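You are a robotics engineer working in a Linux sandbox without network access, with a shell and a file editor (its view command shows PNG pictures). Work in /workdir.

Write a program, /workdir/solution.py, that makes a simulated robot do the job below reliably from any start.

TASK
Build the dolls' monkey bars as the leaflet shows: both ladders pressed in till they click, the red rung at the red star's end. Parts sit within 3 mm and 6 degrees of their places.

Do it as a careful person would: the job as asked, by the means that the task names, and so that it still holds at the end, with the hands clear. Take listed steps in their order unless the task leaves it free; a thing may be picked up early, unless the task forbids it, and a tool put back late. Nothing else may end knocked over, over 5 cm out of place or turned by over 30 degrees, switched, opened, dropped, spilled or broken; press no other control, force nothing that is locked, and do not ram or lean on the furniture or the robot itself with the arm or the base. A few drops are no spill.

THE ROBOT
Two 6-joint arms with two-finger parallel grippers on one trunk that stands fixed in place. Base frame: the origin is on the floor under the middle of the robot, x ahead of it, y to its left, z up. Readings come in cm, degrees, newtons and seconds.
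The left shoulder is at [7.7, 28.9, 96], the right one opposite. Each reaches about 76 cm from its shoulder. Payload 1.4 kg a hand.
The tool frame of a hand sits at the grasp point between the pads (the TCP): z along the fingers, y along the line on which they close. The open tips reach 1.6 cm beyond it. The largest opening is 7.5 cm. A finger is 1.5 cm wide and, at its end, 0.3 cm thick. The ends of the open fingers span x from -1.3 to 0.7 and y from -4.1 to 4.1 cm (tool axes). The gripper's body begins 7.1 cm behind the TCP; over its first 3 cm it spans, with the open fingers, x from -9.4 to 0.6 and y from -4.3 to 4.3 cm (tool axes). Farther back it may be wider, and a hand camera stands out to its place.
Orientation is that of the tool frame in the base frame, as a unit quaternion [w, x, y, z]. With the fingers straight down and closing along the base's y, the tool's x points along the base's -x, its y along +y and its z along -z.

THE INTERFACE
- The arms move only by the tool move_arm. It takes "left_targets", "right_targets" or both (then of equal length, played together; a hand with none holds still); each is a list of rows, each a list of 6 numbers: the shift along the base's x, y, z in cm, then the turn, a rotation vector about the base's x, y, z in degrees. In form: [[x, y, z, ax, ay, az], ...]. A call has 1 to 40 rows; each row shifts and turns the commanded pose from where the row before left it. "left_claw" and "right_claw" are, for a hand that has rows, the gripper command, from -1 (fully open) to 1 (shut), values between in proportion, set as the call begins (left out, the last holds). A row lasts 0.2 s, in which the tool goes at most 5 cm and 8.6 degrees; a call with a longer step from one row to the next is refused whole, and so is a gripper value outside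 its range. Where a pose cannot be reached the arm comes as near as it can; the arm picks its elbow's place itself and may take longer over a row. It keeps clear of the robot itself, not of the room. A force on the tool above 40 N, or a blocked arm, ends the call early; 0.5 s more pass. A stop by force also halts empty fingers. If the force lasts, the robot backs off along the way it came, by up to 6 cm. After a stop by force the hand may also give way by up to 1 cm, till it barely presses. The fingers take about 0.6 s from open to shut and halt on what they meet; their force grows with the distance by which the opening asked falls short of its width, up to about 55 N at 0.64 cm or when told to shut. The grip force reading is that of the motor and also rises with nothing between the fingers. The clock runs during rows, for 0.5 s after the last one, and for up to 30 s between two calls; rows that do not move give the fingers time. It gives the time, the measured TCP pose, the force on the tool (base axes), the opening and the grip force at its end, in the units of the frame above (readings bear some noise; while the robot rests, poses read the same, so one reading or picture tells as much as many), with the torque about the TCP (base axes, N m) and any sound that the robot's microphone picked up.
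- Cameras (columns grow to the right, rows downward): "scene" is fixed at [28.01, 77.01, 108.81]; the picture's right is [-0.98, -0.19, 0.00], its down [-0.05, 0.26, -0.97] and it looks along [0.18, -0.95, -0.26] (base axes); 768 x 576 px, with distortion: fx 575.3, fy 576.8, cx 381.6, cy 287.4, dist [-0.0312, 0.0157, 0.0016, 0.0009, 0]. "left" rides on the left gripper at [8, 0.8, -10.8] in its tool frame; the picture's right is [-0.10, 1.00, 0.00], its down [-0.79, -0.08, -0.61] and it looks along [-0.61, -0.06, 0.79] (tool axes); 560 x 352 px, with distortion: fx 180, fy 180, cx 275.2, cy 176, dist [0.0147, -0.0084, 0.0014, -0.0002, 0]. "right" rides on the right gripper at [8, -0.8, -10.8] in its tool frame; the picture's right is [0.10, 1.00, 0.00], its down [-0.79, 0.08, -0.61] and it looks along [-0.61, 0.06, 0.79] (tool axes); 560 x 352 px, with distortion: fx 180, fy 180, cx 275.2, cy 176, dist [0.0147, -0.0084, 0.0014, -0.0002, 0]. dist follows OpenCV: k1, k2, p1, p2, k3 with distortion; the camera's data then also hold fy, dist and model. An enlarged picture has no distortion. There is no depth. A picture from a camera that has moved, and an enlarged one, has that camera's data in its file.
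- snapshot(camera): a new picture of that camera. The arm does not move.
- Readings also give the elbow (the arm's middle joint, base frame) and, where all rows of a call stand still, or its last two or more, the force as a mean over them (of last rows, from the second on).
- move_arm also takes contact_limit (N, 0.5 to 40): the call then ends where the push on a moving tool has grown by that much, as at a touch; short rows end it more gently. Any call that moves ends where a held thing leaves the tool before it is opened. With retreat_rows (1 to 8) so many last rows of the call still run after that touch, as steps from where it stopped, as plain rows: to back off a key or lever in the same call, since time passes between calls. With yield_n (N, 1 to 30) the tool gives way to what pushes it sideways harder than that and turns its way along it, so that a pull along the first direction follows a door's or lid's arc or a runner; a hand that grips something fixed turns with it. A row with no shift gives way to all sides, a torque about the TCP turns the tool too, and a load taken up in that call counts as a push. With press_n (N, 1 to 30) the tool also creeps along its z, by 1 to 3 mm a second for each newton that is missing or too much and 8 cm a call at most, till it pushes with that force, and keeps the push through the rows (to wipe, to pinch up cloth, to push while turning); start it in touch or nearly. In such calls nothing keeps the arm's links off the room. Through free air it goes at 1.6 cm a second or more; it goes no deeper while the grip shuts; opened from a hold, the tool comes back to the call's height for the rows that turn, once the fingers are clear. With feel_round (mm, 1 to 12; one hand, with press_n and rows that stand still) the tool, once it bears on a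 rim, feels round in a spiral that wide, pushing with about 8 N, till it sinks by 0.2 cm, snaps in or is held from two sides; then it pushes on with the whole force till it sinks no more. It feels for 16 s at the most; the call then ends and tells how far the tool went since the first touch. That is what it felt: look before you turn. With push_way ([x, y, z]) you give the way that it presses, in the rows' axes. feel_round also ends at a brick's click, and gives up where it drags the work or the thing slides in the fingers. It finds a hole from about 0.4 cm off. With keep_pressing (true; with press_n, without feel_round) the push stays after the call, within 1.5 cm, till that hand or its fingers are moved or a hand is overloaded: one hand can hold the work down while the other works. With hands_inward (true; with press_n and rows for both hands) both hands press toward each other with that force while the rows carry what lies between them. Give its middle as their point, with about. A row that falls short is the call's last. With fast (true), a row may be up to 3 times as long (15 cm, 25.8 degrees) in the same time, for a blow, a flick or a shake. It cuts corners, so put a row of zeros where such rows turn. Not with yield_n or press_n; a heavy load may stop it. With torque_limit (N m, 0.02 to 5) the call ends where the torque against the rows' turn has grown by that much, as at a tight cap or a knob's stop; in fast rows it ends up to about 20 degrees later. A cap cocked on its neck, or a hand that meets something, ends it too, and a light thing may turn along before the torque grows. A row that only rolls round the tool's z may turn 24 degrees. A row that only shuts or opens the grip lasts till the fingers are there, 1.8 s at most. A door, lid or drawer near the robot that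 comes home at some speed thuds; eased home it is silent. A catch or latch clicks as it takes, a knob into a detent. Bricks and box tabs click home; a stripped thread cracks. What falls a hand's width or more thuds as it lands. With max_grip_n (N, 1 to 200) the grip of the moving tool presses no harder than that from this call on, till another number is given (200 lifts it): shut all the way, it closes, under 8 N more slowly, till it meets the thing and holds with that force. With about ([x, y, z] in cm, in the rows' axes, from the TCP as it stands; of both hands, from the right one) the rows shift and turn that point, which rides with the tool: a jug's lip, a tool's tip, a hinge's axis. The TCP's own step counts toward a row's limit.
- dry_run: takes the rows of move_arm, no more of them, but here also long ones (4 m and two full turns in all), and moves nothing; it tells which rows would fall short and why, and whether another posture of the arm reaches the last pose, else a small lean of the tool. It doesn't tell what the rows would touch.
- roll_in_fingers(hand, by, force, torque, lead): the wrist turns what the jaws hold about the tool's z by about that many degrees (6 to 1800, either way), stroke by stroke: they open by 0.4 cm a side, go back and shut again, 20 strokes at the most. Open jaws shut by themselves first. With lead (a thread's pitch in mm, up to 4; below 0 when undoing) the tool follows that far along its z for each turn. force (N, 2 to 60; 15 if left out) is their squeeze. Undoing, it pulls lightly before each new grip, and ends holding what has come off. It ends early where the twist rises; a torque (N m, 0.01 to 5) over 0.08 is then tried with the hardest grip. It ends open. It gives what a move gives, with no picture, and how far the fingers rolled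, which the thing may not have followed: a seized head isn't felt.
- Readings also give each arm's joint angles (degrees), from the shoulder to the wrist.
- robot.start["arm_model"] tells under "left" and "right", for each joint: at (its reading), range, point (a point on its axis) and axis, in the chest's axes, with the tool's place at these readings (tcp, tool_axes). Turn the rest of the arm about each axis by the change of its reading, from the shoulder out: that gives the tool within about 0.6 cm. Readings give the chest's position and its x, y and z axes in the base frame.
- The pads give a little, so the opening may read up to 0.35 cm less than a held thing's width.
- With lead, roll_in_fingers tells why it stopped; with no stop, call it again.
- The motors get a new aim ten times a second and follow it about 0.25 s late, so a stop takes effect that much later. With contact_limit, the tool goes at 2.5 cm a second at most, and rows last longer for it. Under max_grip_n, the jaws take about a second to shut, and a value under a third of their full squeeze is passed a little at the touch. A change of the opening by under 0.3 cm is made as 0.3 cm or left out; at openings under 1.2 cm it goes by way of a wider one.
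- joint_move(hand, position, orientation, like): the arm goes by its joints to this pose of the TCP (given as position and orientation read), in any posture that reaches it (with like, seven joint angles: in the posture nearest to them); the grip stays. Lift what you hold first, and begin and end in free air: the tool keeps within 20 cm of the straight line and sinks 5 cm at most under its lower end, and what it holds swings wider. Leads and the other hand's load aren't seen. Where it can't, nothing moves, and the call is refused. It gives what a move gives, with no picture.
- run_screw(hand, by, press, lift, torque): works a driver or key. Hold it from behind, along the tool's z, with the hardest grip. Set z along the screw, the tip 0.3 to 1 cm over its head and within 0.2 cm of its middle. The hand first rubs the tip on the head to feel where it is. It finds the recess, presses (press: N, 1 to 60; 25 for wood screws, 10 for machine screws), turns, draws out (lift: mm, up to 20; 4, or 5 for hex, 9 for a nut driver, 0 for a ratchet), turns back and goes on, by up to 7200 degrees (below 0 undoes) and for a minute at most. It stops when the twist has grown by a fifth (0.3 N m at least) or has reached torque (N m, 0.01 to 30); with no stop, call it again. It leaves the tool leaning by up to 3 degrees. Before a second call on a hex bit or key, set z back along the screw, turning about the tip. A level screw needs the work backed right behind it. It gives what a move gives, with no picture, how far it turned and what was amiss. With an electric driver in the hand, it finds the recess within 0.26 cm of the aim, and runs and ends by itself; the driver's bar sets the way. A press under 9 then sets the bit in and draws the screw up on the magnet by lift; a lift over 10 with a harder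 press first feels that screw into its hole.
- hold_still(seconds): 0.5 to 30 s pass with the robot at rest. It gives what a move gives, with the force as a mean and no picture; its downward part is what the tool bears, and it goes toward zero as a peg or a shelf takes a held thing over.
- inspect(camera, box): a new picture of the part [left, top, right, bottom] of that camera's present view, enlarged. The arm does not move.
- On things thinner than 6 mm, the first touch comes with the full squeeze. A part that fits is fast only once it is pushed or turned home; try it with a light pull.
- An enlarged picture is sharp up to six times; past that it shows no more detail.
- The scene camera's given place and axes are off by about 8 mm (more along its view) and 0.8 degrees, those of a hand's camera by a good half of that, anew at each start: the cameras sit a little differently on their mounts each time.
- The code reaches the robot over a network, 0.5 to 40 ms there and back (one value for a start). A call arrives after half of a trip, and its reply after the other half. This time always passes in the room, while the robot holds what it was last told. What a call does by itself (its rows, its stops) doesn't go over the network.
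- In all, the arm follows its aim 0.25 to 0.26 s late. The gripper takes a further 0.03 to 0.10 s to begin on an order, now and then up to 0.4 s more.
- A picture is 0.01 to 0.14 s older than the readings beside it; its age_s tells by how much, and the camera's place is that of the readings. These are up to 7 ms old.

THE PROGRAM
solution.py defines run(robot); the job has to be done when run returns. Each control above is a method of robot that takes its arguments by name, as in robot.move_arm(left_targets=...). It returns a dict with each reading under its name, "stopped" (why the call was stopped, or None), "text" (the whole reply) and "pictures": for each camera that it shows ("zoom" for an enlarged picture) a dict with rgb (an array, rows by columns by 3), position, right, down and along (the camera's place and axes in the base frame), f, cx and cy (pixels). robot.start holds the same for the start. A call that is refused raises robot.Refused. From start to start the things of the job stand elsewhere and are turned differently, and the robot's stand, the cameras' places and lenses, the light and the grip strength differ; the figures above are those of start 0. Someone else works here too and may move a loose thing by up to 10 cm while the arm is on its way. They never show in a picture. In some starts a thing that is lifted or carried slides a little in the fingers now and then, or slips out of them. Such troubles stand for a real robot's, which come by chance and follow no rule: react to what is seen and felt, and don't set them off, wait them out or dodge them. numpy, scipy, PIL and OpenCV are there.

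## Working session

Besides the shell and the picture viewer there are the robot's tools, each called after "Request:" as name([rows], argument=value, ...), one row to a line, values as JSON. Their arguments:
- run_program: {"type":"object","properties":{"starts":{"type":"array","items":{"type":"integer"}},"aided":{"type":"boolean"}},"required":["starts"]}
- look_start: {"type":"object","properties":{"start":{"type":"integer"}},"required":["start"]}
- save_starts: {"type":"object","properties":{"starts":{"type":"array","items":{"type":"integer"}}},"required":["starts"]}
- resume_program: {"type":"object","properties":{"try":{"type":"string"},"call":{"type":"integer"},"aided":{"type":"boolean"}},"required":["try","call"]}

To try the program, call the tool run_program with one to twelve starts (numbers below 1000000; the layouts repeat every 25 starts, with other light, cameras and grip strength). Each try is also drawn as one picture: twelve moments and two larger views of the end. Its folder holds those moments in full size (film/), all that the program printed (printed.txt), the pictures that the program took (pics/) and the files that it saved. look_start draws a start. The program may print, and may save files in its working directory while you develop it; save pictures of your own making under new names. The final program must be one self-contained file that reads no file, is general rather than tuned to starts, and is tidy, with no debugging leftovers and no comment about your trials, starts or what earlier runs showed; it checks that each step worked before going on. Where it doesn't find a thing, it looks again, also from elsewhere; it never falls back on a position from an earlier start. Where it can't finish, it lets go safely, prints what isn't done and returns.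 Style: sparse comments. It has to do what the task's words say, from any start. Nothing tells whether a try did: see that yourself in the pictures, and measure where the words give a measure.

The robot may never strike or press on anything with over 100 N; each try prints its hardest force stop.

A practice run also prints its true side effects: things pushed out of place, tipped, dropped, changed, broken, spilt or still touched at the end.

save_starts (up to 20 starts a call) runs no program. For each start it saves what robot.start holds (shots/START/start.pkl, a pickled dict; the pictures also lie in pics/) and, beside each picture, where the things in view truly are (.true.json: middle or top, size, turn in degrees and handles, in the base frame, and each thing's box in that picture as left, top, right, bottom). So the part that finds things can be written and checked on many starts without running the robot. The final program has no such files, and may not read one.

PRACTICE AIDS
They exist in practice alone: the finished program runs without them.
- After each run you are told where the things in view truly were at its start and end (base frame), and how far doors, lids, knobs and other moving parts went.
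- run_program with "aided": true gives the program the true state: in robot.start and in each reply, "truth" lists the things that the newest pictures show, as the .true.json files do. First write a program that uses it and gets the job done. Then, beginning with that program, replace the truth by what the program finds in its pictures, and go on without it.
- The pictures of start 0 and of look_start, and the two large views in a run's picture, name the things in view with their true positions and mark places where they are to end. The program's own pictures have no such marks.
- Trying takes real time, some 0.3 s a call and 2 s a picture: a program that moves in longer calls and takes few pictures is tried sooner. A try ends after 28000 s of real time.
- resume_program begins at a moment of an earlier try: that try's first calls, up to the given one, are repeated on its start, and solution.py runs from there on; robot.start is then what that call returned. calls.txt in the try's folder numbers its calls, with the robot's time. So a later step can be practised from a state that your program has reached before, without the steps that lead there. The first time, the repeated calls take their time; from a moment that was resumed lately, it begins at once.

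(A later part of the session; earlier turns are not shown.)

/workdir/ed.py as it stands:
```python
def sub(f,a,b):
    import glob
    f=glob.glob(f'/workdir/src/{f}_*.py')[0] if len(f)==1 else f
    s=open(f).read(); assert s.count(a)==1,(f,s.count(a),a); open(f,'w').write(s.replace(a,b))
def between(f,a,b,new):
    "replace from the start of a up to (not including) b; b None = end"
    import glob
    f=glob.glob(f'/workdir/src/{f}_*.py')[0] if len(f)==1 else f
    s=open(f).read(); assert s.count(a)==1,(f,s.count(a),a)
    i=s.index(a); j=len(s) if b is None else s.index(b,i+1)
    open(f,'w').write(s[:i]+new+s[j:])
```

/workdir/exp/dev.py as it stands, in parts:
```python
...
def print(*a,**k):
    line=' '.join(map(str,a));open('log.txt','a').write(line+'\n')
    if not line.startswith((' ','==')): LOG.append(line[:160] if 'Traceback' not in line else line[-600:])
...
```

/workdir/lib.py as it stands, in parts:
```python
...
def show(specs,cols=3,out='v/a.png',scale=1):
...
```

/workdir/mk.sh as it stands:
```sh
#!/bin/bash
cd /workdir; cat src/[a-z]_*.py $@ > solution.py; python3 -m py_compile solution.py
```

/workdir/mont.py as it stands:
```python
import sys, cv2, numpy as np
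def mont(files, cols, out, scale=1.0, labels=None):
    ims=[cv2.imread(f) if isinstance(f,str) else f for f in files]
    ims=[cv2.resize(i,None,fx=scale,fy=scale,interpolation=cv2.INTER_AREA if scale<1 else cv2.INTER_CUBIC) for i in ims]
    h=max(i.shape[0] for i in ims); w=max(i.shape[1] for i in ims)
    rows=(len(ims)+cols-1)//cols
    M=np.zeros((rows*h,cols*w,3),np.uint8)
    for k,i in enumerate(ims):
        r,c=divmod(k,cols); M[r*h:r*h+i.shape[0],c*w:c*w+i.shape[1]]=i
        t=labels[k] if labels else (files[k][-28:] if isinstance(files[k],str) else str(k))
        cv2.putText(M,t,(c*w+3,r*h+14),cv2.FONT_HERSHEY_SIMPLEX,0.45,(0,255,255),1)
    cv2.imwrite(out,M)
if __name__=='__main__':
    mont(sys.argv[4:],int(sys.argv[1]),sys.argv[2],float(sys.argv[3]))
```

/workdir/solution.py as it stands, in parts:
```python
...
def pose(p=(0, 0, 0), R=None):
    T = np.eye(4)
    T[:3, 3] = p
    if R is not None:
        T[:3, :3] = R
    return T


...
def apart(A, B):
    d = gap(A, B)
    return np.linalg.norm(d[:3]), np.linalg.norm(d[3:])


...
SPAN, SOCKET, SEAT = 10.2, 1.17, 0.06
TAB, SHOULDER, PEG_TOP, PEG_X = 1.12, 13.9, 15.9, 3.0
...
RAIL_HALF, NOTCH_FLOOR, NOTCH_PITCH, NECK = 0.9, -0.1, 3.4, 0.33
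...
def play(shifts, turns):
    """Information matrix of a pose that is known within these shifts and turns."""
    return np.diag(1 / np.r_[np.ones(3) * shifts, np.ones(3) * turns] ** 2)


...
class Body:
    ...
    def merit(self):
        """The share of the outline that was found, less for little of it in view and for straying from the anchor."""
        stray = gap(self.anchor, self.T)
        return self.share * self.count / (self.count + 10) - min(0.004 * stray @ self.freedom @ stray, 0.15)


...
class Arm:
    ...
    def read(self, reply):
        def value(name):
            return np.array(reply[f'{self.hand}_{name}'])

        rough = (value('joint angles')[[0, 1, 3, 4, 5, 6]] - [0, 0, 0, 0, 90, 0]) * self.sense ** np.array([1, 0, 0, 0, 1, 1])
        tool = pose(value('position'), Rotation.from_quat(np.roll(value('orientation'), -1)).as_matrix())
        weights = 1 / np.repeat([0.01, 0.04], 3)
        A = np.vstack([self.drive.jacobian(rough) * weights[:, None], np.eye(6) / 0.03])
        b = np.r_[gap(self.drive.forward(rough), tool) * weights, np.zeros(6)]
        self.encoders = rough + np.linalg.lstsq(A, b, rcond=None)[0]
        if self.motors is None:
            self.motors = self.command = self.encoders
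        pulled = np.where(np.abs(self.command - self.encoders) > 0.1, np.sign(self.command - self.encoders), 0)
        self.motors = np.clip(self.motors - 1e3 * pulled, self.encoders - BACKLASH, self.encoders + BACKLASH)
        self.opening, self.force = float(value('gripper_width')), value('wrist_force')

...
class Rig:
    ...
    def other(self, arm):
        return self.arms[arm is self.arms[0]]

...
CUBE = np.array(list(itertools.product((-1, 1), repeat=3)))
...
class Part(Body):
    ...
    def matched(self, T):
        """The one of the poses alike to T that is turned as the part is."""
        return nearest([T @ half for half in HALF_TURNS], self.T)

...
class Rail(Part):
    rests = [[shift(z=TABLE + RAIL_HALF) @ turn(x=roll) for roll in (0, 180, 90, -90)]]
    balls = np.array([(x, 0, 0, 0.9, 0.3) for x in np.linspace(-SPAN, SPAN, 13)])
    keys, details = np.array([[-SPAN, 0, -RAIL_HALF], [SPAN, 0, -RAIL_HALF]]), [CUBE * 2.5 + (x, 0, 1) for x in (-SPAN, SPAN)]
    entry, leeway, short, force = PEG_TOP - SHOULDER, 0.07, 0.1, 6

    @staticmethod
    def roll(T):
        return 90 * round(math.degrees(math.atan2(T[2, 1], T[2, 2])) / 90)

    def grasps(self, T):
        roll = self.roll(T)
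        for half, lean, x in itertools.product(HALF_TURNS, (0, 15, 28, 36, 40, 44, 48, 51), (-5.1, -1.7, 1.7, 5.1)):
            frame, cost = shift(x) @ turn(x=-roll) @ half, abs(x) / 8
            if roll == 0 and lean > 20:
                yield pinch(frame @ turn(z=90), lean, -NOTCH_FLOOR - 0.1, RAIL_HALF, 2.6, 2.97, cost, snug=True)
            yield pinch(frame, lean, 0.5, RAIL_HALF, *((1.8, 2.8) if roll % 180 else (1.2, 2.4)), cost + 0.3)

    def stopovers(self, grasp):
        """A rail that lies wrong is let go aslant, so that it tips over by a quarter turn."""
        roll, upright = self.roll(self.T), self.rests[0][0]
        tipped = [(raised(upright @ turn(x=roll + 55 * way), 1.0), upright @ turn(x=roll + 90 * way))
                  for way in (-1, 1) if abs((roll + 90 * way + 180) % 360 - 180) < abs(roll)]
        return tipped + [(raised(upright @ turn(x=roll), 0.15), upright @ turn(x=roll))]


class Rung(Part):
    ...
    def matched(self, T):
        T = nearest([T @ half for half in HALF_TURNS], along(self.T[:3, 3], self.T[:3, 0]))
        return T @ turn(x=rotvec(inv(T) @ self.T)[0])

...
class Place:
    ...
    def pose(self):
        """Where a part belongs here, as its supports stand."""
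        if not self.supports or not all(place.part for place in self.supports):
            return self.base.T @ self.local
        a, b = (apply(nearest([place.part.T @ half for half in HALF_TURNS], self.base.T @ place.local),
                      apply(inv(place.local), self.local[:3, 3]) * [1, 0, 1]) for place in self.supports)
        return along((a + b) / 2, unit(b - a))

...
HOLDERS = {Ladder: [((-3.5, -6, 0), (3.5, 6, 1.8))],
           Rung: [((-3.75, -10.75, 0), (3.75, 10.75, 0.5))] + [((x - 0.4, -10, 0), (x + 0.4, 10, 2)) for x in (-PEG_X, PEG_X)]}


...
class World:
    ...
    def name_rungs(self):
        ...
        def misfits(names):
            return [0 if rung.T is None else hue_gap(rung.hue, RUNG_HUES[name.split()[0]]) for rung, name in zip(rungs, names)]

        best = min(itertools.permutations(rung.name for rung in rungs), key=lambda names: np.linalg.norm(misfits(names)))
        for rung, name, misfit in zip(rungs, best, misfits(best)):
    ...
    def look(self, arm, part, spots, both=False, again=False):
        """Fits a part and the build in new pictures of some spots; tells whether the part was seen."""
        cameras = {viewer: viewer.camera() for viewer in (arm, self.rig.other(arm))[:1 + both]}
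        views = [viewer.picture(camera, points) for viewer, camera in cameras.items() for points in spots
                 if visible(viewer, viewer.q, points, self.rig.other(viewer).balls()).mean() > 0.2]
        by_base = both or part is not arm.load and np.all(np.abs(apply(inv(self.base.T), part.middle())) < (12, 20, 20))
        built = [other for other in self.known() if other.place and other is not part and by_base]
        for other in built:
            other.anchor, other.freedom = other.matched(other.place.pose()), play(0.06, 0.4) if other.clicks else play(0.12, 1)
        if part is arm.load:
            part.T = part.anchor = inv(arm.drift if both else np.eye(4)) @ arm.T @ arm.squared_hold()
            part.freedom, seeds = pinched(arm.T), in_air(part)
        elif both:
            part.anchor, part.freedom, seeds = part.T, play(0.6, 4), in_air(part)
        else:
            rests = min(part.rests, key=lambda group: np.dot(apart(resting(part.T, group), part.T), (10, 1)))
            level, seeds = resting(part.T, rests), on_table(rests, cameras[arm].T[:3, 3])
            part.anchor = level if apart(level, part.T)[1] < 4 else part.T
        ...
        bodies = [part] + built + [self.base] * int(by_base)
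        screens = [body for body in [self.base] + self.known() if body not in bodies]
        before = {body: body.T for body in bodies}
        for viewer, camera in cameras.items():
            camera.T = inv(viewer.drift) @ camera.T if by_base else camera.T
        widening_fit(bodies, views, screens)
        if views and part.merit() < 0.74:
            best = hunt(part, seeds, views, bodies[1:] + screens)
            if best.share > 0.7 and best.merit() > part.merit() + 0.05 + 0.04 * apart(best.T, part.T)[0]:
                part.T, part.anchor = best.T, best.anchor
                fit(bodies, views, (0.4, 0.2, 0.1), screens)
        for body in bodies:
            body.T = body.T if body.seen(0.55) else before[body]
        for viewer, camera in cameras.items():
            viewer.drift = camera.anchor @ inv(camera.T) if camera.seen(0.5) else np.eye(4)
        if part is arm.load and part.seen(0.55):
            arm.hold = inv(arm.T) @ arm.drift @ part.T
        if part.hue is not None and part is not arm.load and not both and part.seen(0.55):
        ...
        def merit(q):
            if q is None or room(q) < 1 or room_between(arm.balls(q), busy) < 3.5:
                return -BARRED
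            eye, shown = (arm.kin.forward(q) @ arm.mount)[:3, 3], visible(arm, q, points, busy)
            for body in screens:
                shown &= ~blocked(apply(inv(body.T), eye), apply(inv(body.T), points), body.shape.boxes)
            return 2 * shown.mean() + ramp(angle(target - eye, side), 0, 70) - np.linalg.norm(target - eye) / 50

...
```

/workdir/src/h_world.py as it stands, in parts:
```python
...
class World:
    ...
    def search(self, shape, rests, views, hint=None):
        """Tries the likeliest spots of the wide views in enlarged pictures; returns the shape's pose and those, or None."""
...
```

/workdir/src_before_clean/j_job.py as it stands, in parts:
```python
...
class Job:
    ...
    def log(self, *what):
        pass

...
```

```bash
cd /workdir; for f in runs/0[23]*_start{0,25,50,75,100}/log.txt; do [ -f $f ] && { echo $f; grep "^== .* rail\|left the tool" $f | grep -v "^rail" | cut -c1-120; }; done; echo; grep -H -A12 "^== .* rail.*\[ *-\?5.1" runs/03[123]*/log.txt | grep "==\| aim \|!!" | cut -c6-150 | awk '/==/{print;n=0;next} n++<1'; grep -n -A3 "^258 \|^257 " runs/031_start75/calls.txt | head; grep -n -A3 "^276 " runs/033_start100/calls.txt
```

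```text
runs/024_start0/log.txt
== t217 c202 rail right cost 0.2 [-1.7   0.74  1.48] lean 48 w 2.6 spin 0 from [36.15 14.81 74.92] 
== t286 c285 rail left cost 0.8 [5.1  0.59 1.61] lean 36 w 2.6 spin 0 from [ 30.05 -11.5   74.88] 
runs/026_start0/log.txt
runs/027_start50/log.txt
== t220 c207 rail right cost 0.2 [-1.7   0.74  1.48] lean 48 w 2.6 spin 0 from [36.23 14.79 74.91] 
== t269 c260 rail right cost 0.0 [-1.67  0.75  1.54] lean 48 w 2.6 spin 0 from [60.2  -0.4  93.04] 
== t298 c308 rail left cost 0.7 [5.1  0.59 1.61] lean 36 w 2.6 spin 0 from [ 30.16 -11.43  74.89] 
runs/031_start75/log.txt
== t217 c190 rail right cost 0.2 [-1.7   0.74  1.48] lean 48 w 2.6 spin 0 from [36.21 14.88 74.92] 
== t264 c246 rail left cost 0.8 [5.1  0.59 1.61] lean 36 w 2.6 spin 0 from [ 30.05 -11.41  74.91] 
   !! 258 ['stopped in row 1 (left hand): the held thing left the tool; the commanded pose is now the measured one']
== t289 c263 rail left cost 1.0 [5.1  0.59 1.61] lean 36 w 2.6 spin 0 from [ 29.96 -11.12  74.94] 
runs/033_start100/log.txt
== t229 c200 rail right cost 0.2 [-1.7   0.74  1.48] lean 48 w 2.6 spin 0 from [36.24 14.73 74.91] 
== t281 c263 rail left cost 0.8 [5.1  0.59 1.61] lean 37 w 2.6 spin 0 from [ 30.09 -11.55  74.89] 
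   !! 278 ['stopped in row 5 (left hand): the held thing left the tool; the commanded pose is now the measured one']
== t308 c283 rail right cost 0.2 [-1.7   0.64  1.57] lean 41 w 2.6 spin 0 from [ 36.05 -10.93  74.89] 

031_start72/log.txt:== t226 c195 rail right cost 1.1 [-5.1   0.74  1.48] lean 49 w 2.6 spin 0 from [63.66  6.09 74.87] 
031_start72/log.txt:== t252 c209 rail right cost 1.3 [-5.1   0.74  1.48] lean 48 w 2.6 spin 0 from [63.43  6.13 74.9 ] 
031_start72/log.txt:== t290 c234 rail right cost 1.1 [-5.1   0.74  1.48] lean 49 w 2.6 spin 0 from [63.58  6.17 74.91] 
031_start72/log.txt-== t316 c250 rail right cost 0.2 [ 1.7  -0.74  1.48] lean 48 w 2.6 spin 0 from [41.04  9.51 74.9 ] 
031_start72/log.txt-  26 aim rail s0.92/1288 d [-0.06 -0.02  0.06  0.19  0.46  0.26] off [0.22 0.01 3.9  0.16 0.01 3.93] cams 0.94/1325/0.3 0.94/
031_start75/log.txt:== t264 c246 rail left cost 0.8 [5.1  0.59 1.61] lean 36 w 2.6 spin 0 from [ 30.05 -11.41  74.91] 
031_start75/log.txt-   !! 258 ['stopped in row 1 (left hand): the held thing left the tool; the commanded pose is now the measured one']
031_start75/log.txt:== t289 c263 rail left cost 1.0 [5.1  0.59 1.61] lean 36 w 2.6 spin 0 from [ 29.96 -11.12  74.94] 
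031_start75/log.txt-  29 aim rail s0.95/1335 d [ 0.01 -0.01  0.   -0.07  0.95 -0.01] off [-0.03 -0.03  4.38  0.07 -0.03  4.46] cams 0.93/1863/0.0
031_start75/log.txt-== t340 c325 red rung right cost 1.7 [ 0.78 -0.    0.84] lean 51 w 1.2 spin 0 from [ 54.96 -35.1   75.74] 
032_start72/log.txt:== t222 c190 rail right cost 1.1 [-5.1   0.74  1.48] lean 48 w 2.6 spin 0 from [63.69  6.19 74.86] 
032_start72/log.txt-  17 aim rail s0.93/1006 d [ 0.37 -4.08 -0.73  0.43  1.27 -0.48] off [-0.98 -3.63  4.85 -0.9  -3.62  4.65] cams 0.96/1291/0.2
032_start72/log.txt-== t291 c255 rail right cost 0.2 [-1.7  -0.64  1.57] lean 40 w 2.6 spin 0 from [41.1   9.56 74.91] 
032_start91/log.txt:== t257 c233 rail right cost 1.2 [-5.1   0.78  1.44] lean 51 w 2.6 spin 0 from [38.42  6.39 74.9 ] 
032_start91/log.txt-  25 aim rail s0.95/1102 d [ 0.01 -0.01  0.01 -0.14 -0.69 -0.02] off [ 0.04 -0.06  4.17  0.11 -0.06  4.05] cams 0.96/1254/0.1
032_start91/log.txt-== t312 c297 rail left cost 0.2 [1.7  0.74 1.48] lean 48 w 2.6 spin 0 from [45.02  4.28 74.93] 
033_start100/log.txt:== t281 c263 rail left cost 0.8 [5.1  0.59 1.61] lean 37 w 2.6 spin 0 from [ 30.09 -11.55  74.89] 
033_start100/log.txt-   !! 278 ['stopped in row 5 (left hand): the held thing left the tool; the commanded pose is now the measured one']
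033_start100/log.txt-== t308 c283 rail right cost 0.2 [-1.7   0.64  1.57] lean 41 w 2.6 spin 0 from [ 36.05 -10.93  74.89] 
033_start92/log.txt:== t318 c285 rail left cost 0.7 [5.1  0.59 1.61] lean 36 w 2.6 spin 0 from [30.43  4.22 74.96] 
033_start92/log.txt-  34 aim rail s0.94/1347 d [-0.01 -0.   -0.    0.02  0.76  0.03] off [-0.31 -0.14  4.6  -0.1  -0.14  4.52] cams 0.95/1991/0.1
033_start92/log.txt-== t354 c336 red rung right cost 1.8 [ 0.73 -0.    1.08] lean 47 w 1.2 spin 12 from [ 48.28 -35.37  75.84] 
033_start93/log.txt:== t271 c265 rail right cost 0.6 [-5.1   0.59  1.61] lean 36 w 2.6 spin 0 from [31.24 17.18 75.  ] 
033_start93/log.txt-  30 aim rail s0.90/1403 d [-0.02  0.01  0.01  0.23  0.08  0.18] off [-0.13  0.03  4.12 -0.09  0.03  3.97] cams 0.91/1910/0.1
033_start93/log.txt-== t312 c316 red rung right cost 1.8 [ 0.73 -0.    1.08] lean 47 w 1.2 spin 12 from [ 42.61 -30.51  75.85] 
033_start97/log.txt:== t230 c207 rail right cost 1.2 [-5.1   0.74  1.48] lean 49 w 2.6 spin 0 from [63.56  6.27 74.87] 
033_start97/log.txt-  18 aim rail s0.95/1126 d [-0.04 -0.02  0.07 -0.15  0.87  0.01] off [-0.24  0.04  4.81 -0.36  0.03  4.89] cams 0.94/1255/0.2
033_start97/log.txt-== t281 c267 rail right cost 0.2 [-1.7  -0.64  1.57] lean 40 w 2.6 spin 0 from [41.01  9.66 74.93] 
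257:257 281.8 s move_arm
258:258 282.8 s move_arm
259-259 286.0 s move_arm
260-260 288.6 s move_arm
261-261 288.6 s inspect
276:276 300.6 s move_arm
277-277 300.6 s inspect
278-278 302.3 s move_arm
279-279 305.1 s move_arm
```

```bash
cd /workdir; grep -B5 -A3 "^rail: stopped" runs/031_start75/log.txt | cut -c1-140; n=$(grep -B3 "!! 258" runs/031_start75/log.txt | grep " pick " | awk '{print $1}'); cat > t85.py <<E
from lib import *
show([('031_start75',$n-1,None),('031_start75',$n,None),('031_start75','search009',[0]),('033_start100',25,None),('033_start100',26,None),('033_start100','search009',[0])],3)
E
python3 t85.py
```

```text
  23 sight rail s0.97/402 d [ 0.04 -0.15 -0.03 -0.38  0.22  0.  ] cams 0.97/402/0.0 
  24 sight rail s0.95/397 d [ 0.02  0.01 -0.02 -0.02  0.09 -0.12] cams 0.95/397/0.0 
  25 sight rail s0.89/368 d [-0.02  0.02 -0.03  0.13  0.2  -0.09] cams 0.89/368/0.0 
   closed 2.49
   !! 258 ['stopped in row 1 (left hand): the held thing left the tool; the commanded pose is now the measured one']
rail: stopped in row 1 (left hand): the held thing left the tool; the commanded pose is now the measured one
  search 9 white 9 [ 29.96 -11.12  74.94] 55 1
== t289 c263 rail left cost 1.0 [5.1  0.59 1.61] lean 36 w 2.6 spin 0 from [ 29.96 -11.12  74.94] 
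  26 sight rail s0.82/335 d [ 0.01 -0.08 -0.1  -0.48  0.11 -0.22] cams 0.82/335/0.0   File "/workdir/t85.py", line 2
    show([('031_start75',-1,None),('031_start75',,None),('031_start75','search009',[0]),('033_start100',25,None),('033_start100',26,None),('033_start100','search009',[0])],3)
                                                 ^
SyntaxError: invalid syntax
```

View /workdir/v/a.png

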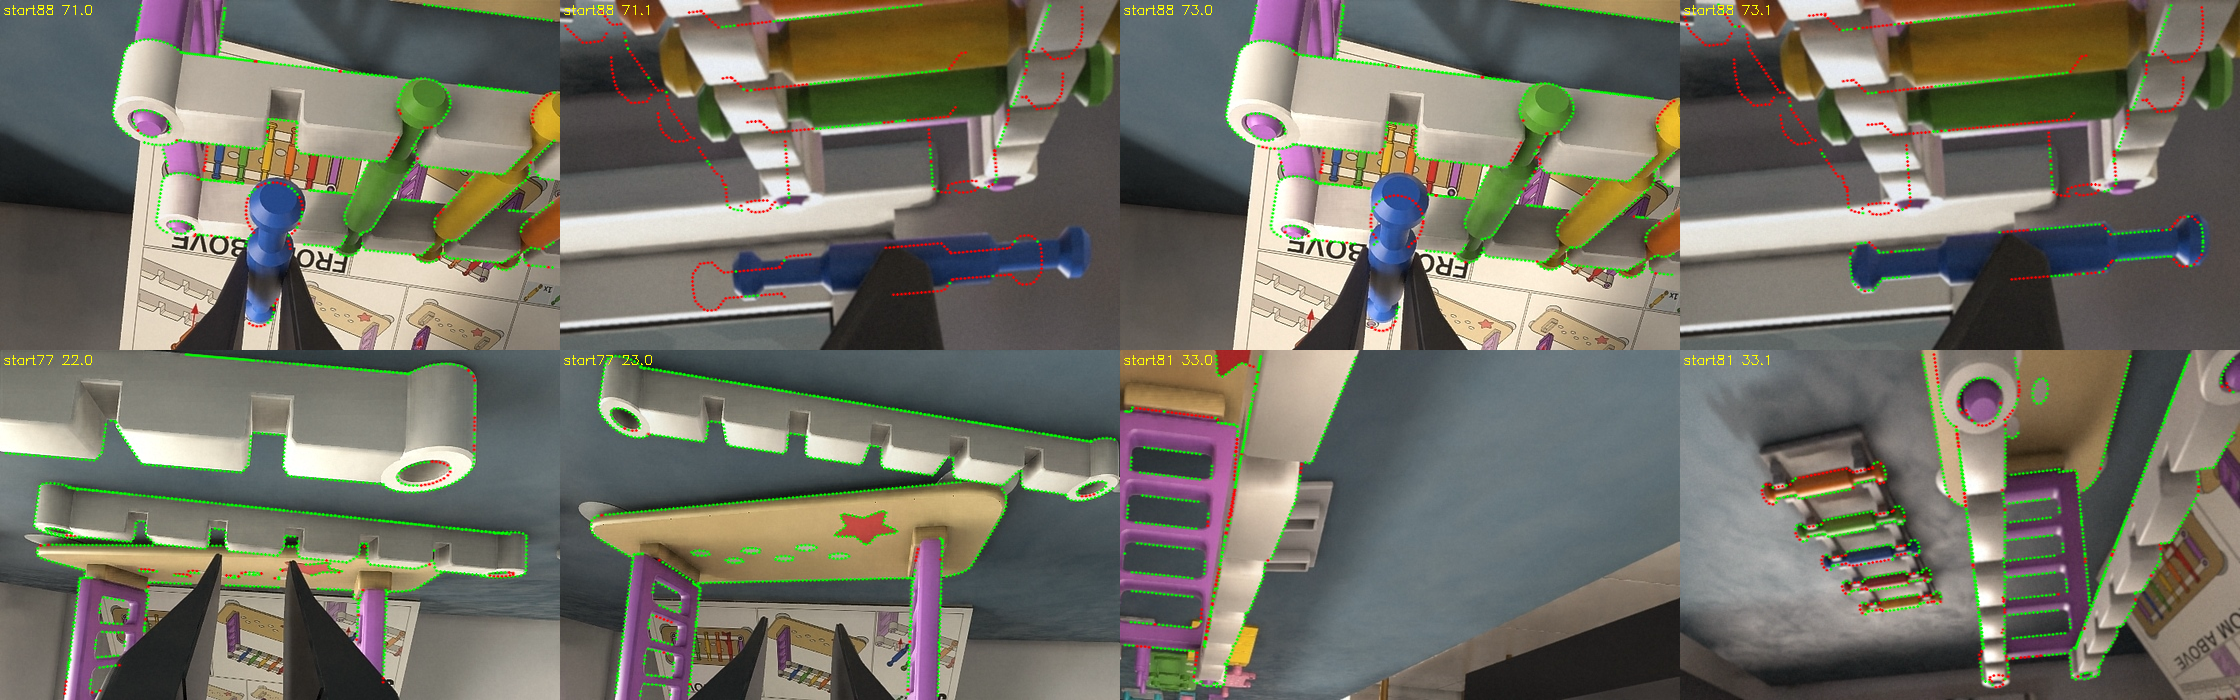

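```bash
cd /workdir; cat > t85.py <<'E'
from lib import *
show([('031_start75',25,[0]),('031_start75','search009',[0]),('033_start100',25,[0]),('033_start100',26,[0]),('033_start100','search009',[0]),('033_start100',30,[0])],3,out='v/slip.png')
E
python3 t85.py; grep -A9 "^== t222" runs/032_start72/log.txt | cut -c1-150
```

```text
== t222 c190 rail right cost 1.1 [-5.1   0.74  1.48] lean 48 w 2.6 spin 0 from [63.69  6.19 74.86] 
  14 sight rail s0.91/163 d [-0.12  0.01  0.16  0.38 -0.05 -0.04] cams 0.93/529/0.9 
  15 sight rail s0.95/122 d [ 0.03 -0.04 -0.11 -0.45  0.44  0.07] cams 0.95/523/0.7 
   closed 2.5
  16 pick rail s0.74/148 d [-0.36  4.1   0.75 -0.45 -0.39  0.41] cams 0.74/148/0.1 
  17 aim rail s0.93/1006 d [ 0.37 -4.08 -0.73  0.43  1.27 -0.48] off [-0.98 -3.63  4.85 -0.9  -3.62  4.65] cams 0.96/1291/0.2 0.94/1346/0.1 
  18 aim rail s0.92/1442 d [ 0.02  0.01 -0.02  0.07 -0.66 -0.03] off [-0.41 -0.47  2.42 -0.28 -0.47  2.08] cams 0.92/1396/0.1 0.94/1629/0.1 
  19 aim rail s0.93/1475 d [ 0.    0.   -0.01  0.02  0.21  0.05] off [-0.18 -0.    2.1  -0.22 -0.    2.32] cams 0.93/1395/0.1 0.94/1625/0.1 
  20 aim rail s0.94/1385 d [ 0.01  0.   -0.02 -0.12  0.57 -0.17] off [-0.07 -0.04  0.09 -0.07 -0.04  0.16] cams 0.93/1214/0.1 0.97/1427/0.1 
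  21 check rail s0.97/659 d [ 0.04  0.   -0.11 -0.14 -0.81 -0.14] off [-0.05 -0.05  0.03  0.01 -0.04 -0.  ] cams 0.96/563/0.2 0.99/751/0.1 
```

View /workdir/v/slip.png

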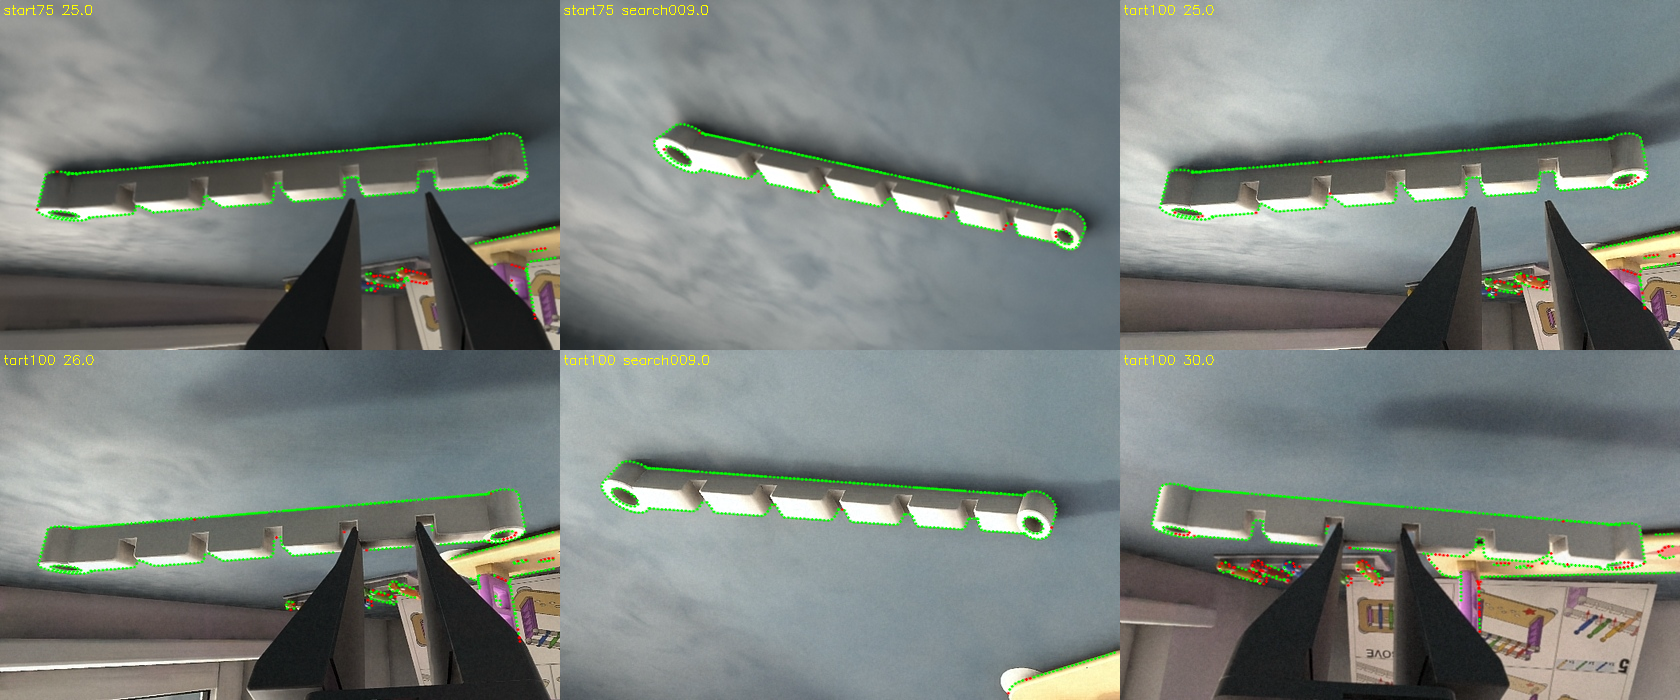

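```bash
cd /workdir; cat > t85.py <<'E'
from lib import *
show([('032_start72',15,[0]),('032_start72',16,[0]),('033_start92',4,[0]),('033_start83',31,[0]),('032_start81',10,[0]),('033_start97',17,[0])],3,out='v/held.png')
E
python3 t85.py; grep -H " pick " runs/03[123]*/log.txt | python3 -c "
import sys,re,numpy as np
n=0
for l in sys.stdin:
    m=re.search(r' d \[(.*?)\]',l);d=np.array(m[1].split(),float);n+=1
    if np.abs(d[:3]).max()>.8 or 'NOT' in l: print(l[5:150].rstrip())
print(n)"
```

```text
031_start56/log.txt:  11 pick ladder s0.00/0 d [0. 0. 0. 0. 0. 0.] cams NOT SEEN
032_start72/log.txt:  16 pick rail s0.74/148 d [-0.36  4.1   0.75 -0.45 -0.39  0.41] cams 0.74/148/0.1
032_start81/log.txt:  10 pick ladder s0.00/0 d [0. 0. 0. 0. 0. 0.] cams NOT SEEN
032_start89/log.txt:  12 pick ladder s0.88/175 d [-0.14  0.1  -0.88 -0.39 -2.89  0.61] cams 0.88/175/0.1
033_start83/log.txt:  31 pick rail s0.00/0 d [0. 0. 0. 0. 0. 0.] cams NOT SEEN
319
```

View /workdir/v/held.png

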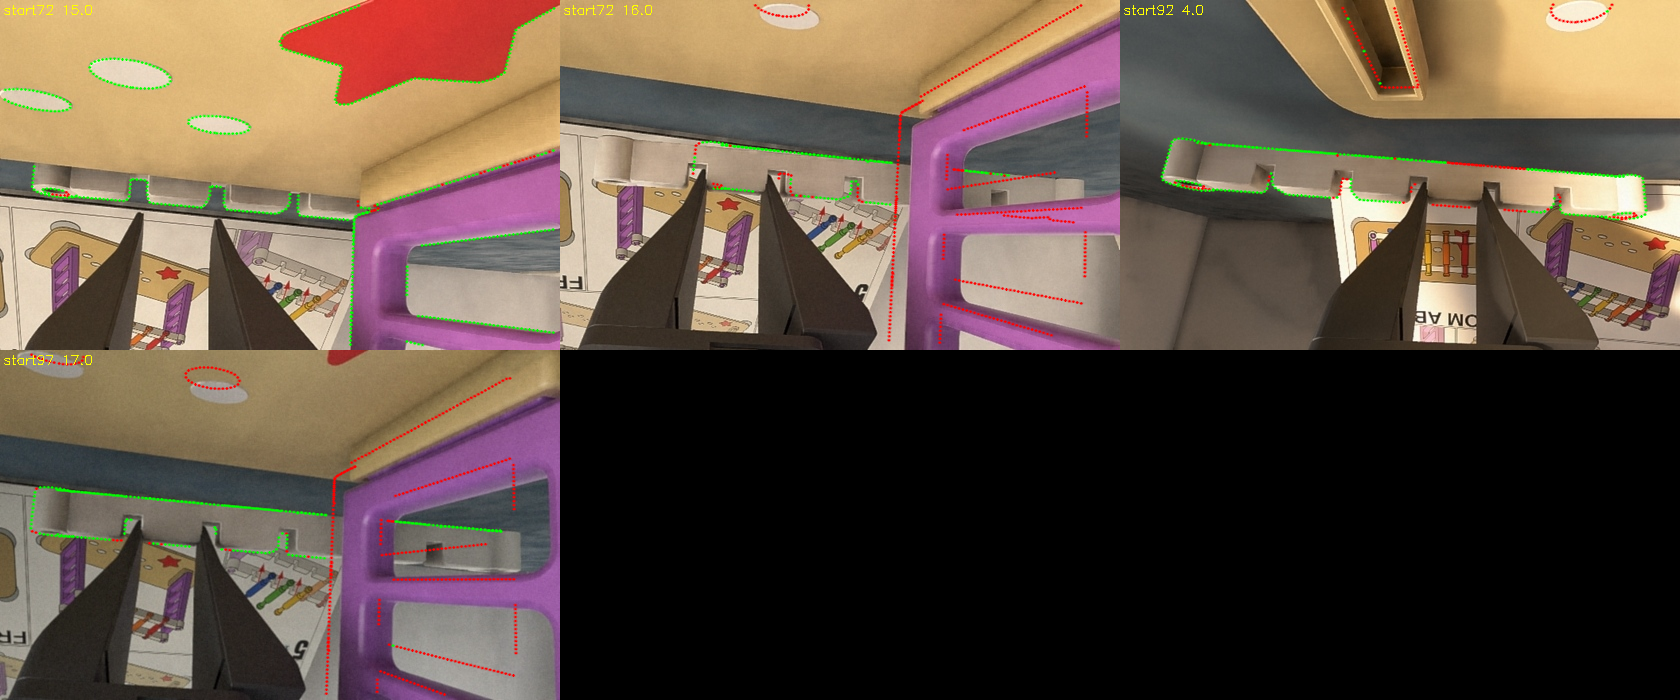

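```bash
cd /workdir; cat > p4.py <<'E'
from ed import *
sub('h','''            if best.share > 0.7 and best.merit() > part.merit() + 0.05 + 0.04 * apart(best.T, part.T)[0]:
''','''            jump = apart(best.T, part.T)[0]
            if best.share > 0.7 + 0.03 * jump and best.merit() > part.merit() + 0.05 + 0.04 * jump:
''')
E
PYTHONPATH=. python3 p4.py; ./mk.sh; python3 - <<'E'
import ast,re,collections
s=open('solution.py').read();t=ast.parse(s)
words=collections.Counter(re.findall(r'[A-Za-z_]\w*',s))
names=set()
for n in ast.walk(t):
    if isinstance(n,(ast.FunctionDef,ast.ClassDef)): names.add(n.name)
    if isinstance(n,ast.Name) and isinstance(n.ctx,ast.Store): names.add(n.id)
    if isinstance(n,ast.Attribute) and isinstance(n.ctx,ast.Store): names.add(n.attr)
    if isinstance(n,ast.alias): names.add(n.asname or n.name)
print('used once:',[n for n in names if words[n]==1])
for f in ast.walk(t):
    if isinstance(f,ast.FunctionDef):
        st={n.id for n in ast.walk(f) if isinstance(n,ast.Name) and isinstance(n.ctx,ast.Store)}|{a.arg for a in f.args.args}
        ld={n.id for n in ast.walk(f) if isinstance(n,ast.Name) and isinstance(n.ctx,ast.Load)}
        if st-ld-{'_','self'}: print(f.name,st-ld-{'_','self'})
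for k,l in enumerate(s.split('\n'),1):
    if len(l)>125: print(k,len(l),l.strip()[:70])
print([l.strip()[:110] for l in s.split('\n') if re.search(r'\bopen\(|print\(|#(?! ---)',l)])
E
```

```text
used once: ['run']
stopovers {'grasp'}
stopovers {'grasp'}
654 126 rough = (value('joint angles')[[0, 1, 3, 4, 5, 6]] - [0, 0, 0, 0, 90, 
1212 126 keys, details = np.array([[-SPAN, 0, -RAIL_HALF], [SPAN, 0, -RAIL_HALF
1304 127 Rung: [((-3.75, -10.75, 0), (3.75, 10.75, 0.5))] + [((x - 0.4, -10, 0)
1582 127 return [0 if rung.T is None else hue_gap(rung.hue, RUNG_HUES[name.spli
1596 127 other.anchor, other.freedom = other.matched(other.place.pose()), play(
['# Hue, its spread and the least saturation. Red, orange and yellow are all warm, and are told apart by compari', "BLEACHED = ('purple', 'tan')  # in direct sun these come out nearly white, with a halo of their colour", "# A finger's sections along the tool's z: z, front and back edge in x, inner and outer face beyond the opening", 'print(f\'{place.name if place else "looking"}: {setback}\')', "print(f'the {arm.hand} arm is not parked: {setback}')", "print('Not done: nothing was built.')", 'print(f\'Not done: {", ".join(missing)}.\')', "print('Done.')"]
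```

```bash
cd /workdir; cat > p5.py <<'E'
from ed import *
sub('d','''        rough = (value('joint angles')[[0, 1, 3, 4, 5, 6]] - [0, 0, 0, 0, 90, 0]) * self.sense ** np.array([1, 0, 0, 0, 1, 1])
''','''        senses = [self.sense, 1, 1, 1, self.sense, self.sense]
        rough = (value('joint angles')[[0, 1, 3, 4, 5, 6]] - [0, 0, 0, 0, 90, 0]) * senses
''')
sub('g','''    keys, details = np.array([[-SPAN, 0, -RAIL_HALF], [SPAN, 0, -RAIL_HALF]]), [CUBE * 2.5 + (x, 0, 1) for x in (-SPAN, SPAN)]
''','''    keys = np.array([[-SPAN, 0, -RAIL_HALF], [SPAN, 0, -RAIL_HALF]])
    details = [CUBE * 2.5 + (x, 0, 1) for x in (-SPAN, SPAN)]
''')
sub('h','''           Rung: [((-3.75, -10.75, 0), (3.75, 10.75, 0.5))] + [((x - 0.4, -10, 0), (x + 0.4, 10, 2)) for x in (-PEG_X, PEG_X)]}
''','''           Rung: [((-3.75, -10.75, 0), (3.75, 10.75, 0.5)),
                  *(((x - 0.4, -10, 0), (x + 0.4, 10, 2)) for x in (-PEG_X, PEG_X))]}
''')
sub('h','''RUNG_HUES[name.split()[0]]) for rung, name in zip(rungs, names)]
''','''RUNG_HUES[name.split()[0]])
                    for rung, name in zip(rungs, names)]
''')
sub('h','''            other.anchor, other.freedom = other.matched(other.place.pose()), play(0.06, 0.4) if other.clicks else play(0.12, 1)
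''','''            other.anchor = other.matched(other.place.pose())
            other.freedom = play(0.06, 0.4) if other.clicks else play(0.12, 1)
''')
E
PYTHONPATH=. python3 p5.py; ./mk.sh; grep -c "pickle\|log.txt" solution.py; awk 'length>125' solution.py | wc -l; wc -l solution.py; tail -8 solution.py; python3 -c "
import solution as s; print(s.HOLDERS[s.Rung])"; md5sum solution.py
```

```text
0
0
2044 solution.py


def run(robot):
    job = Job(robot)
    try:
        job.build()
    finally:
        job.finish()
[((-3.75, -10.75, 0), (3.75, 10.75, 0.5)), ((-3.4, -10, 0), (-2.6, 10, 2)), ((2.6, -10, 0), (3.4, 10, 2))]
09917088b1890c1ae0ede0db7093cc6e  solution.py
```

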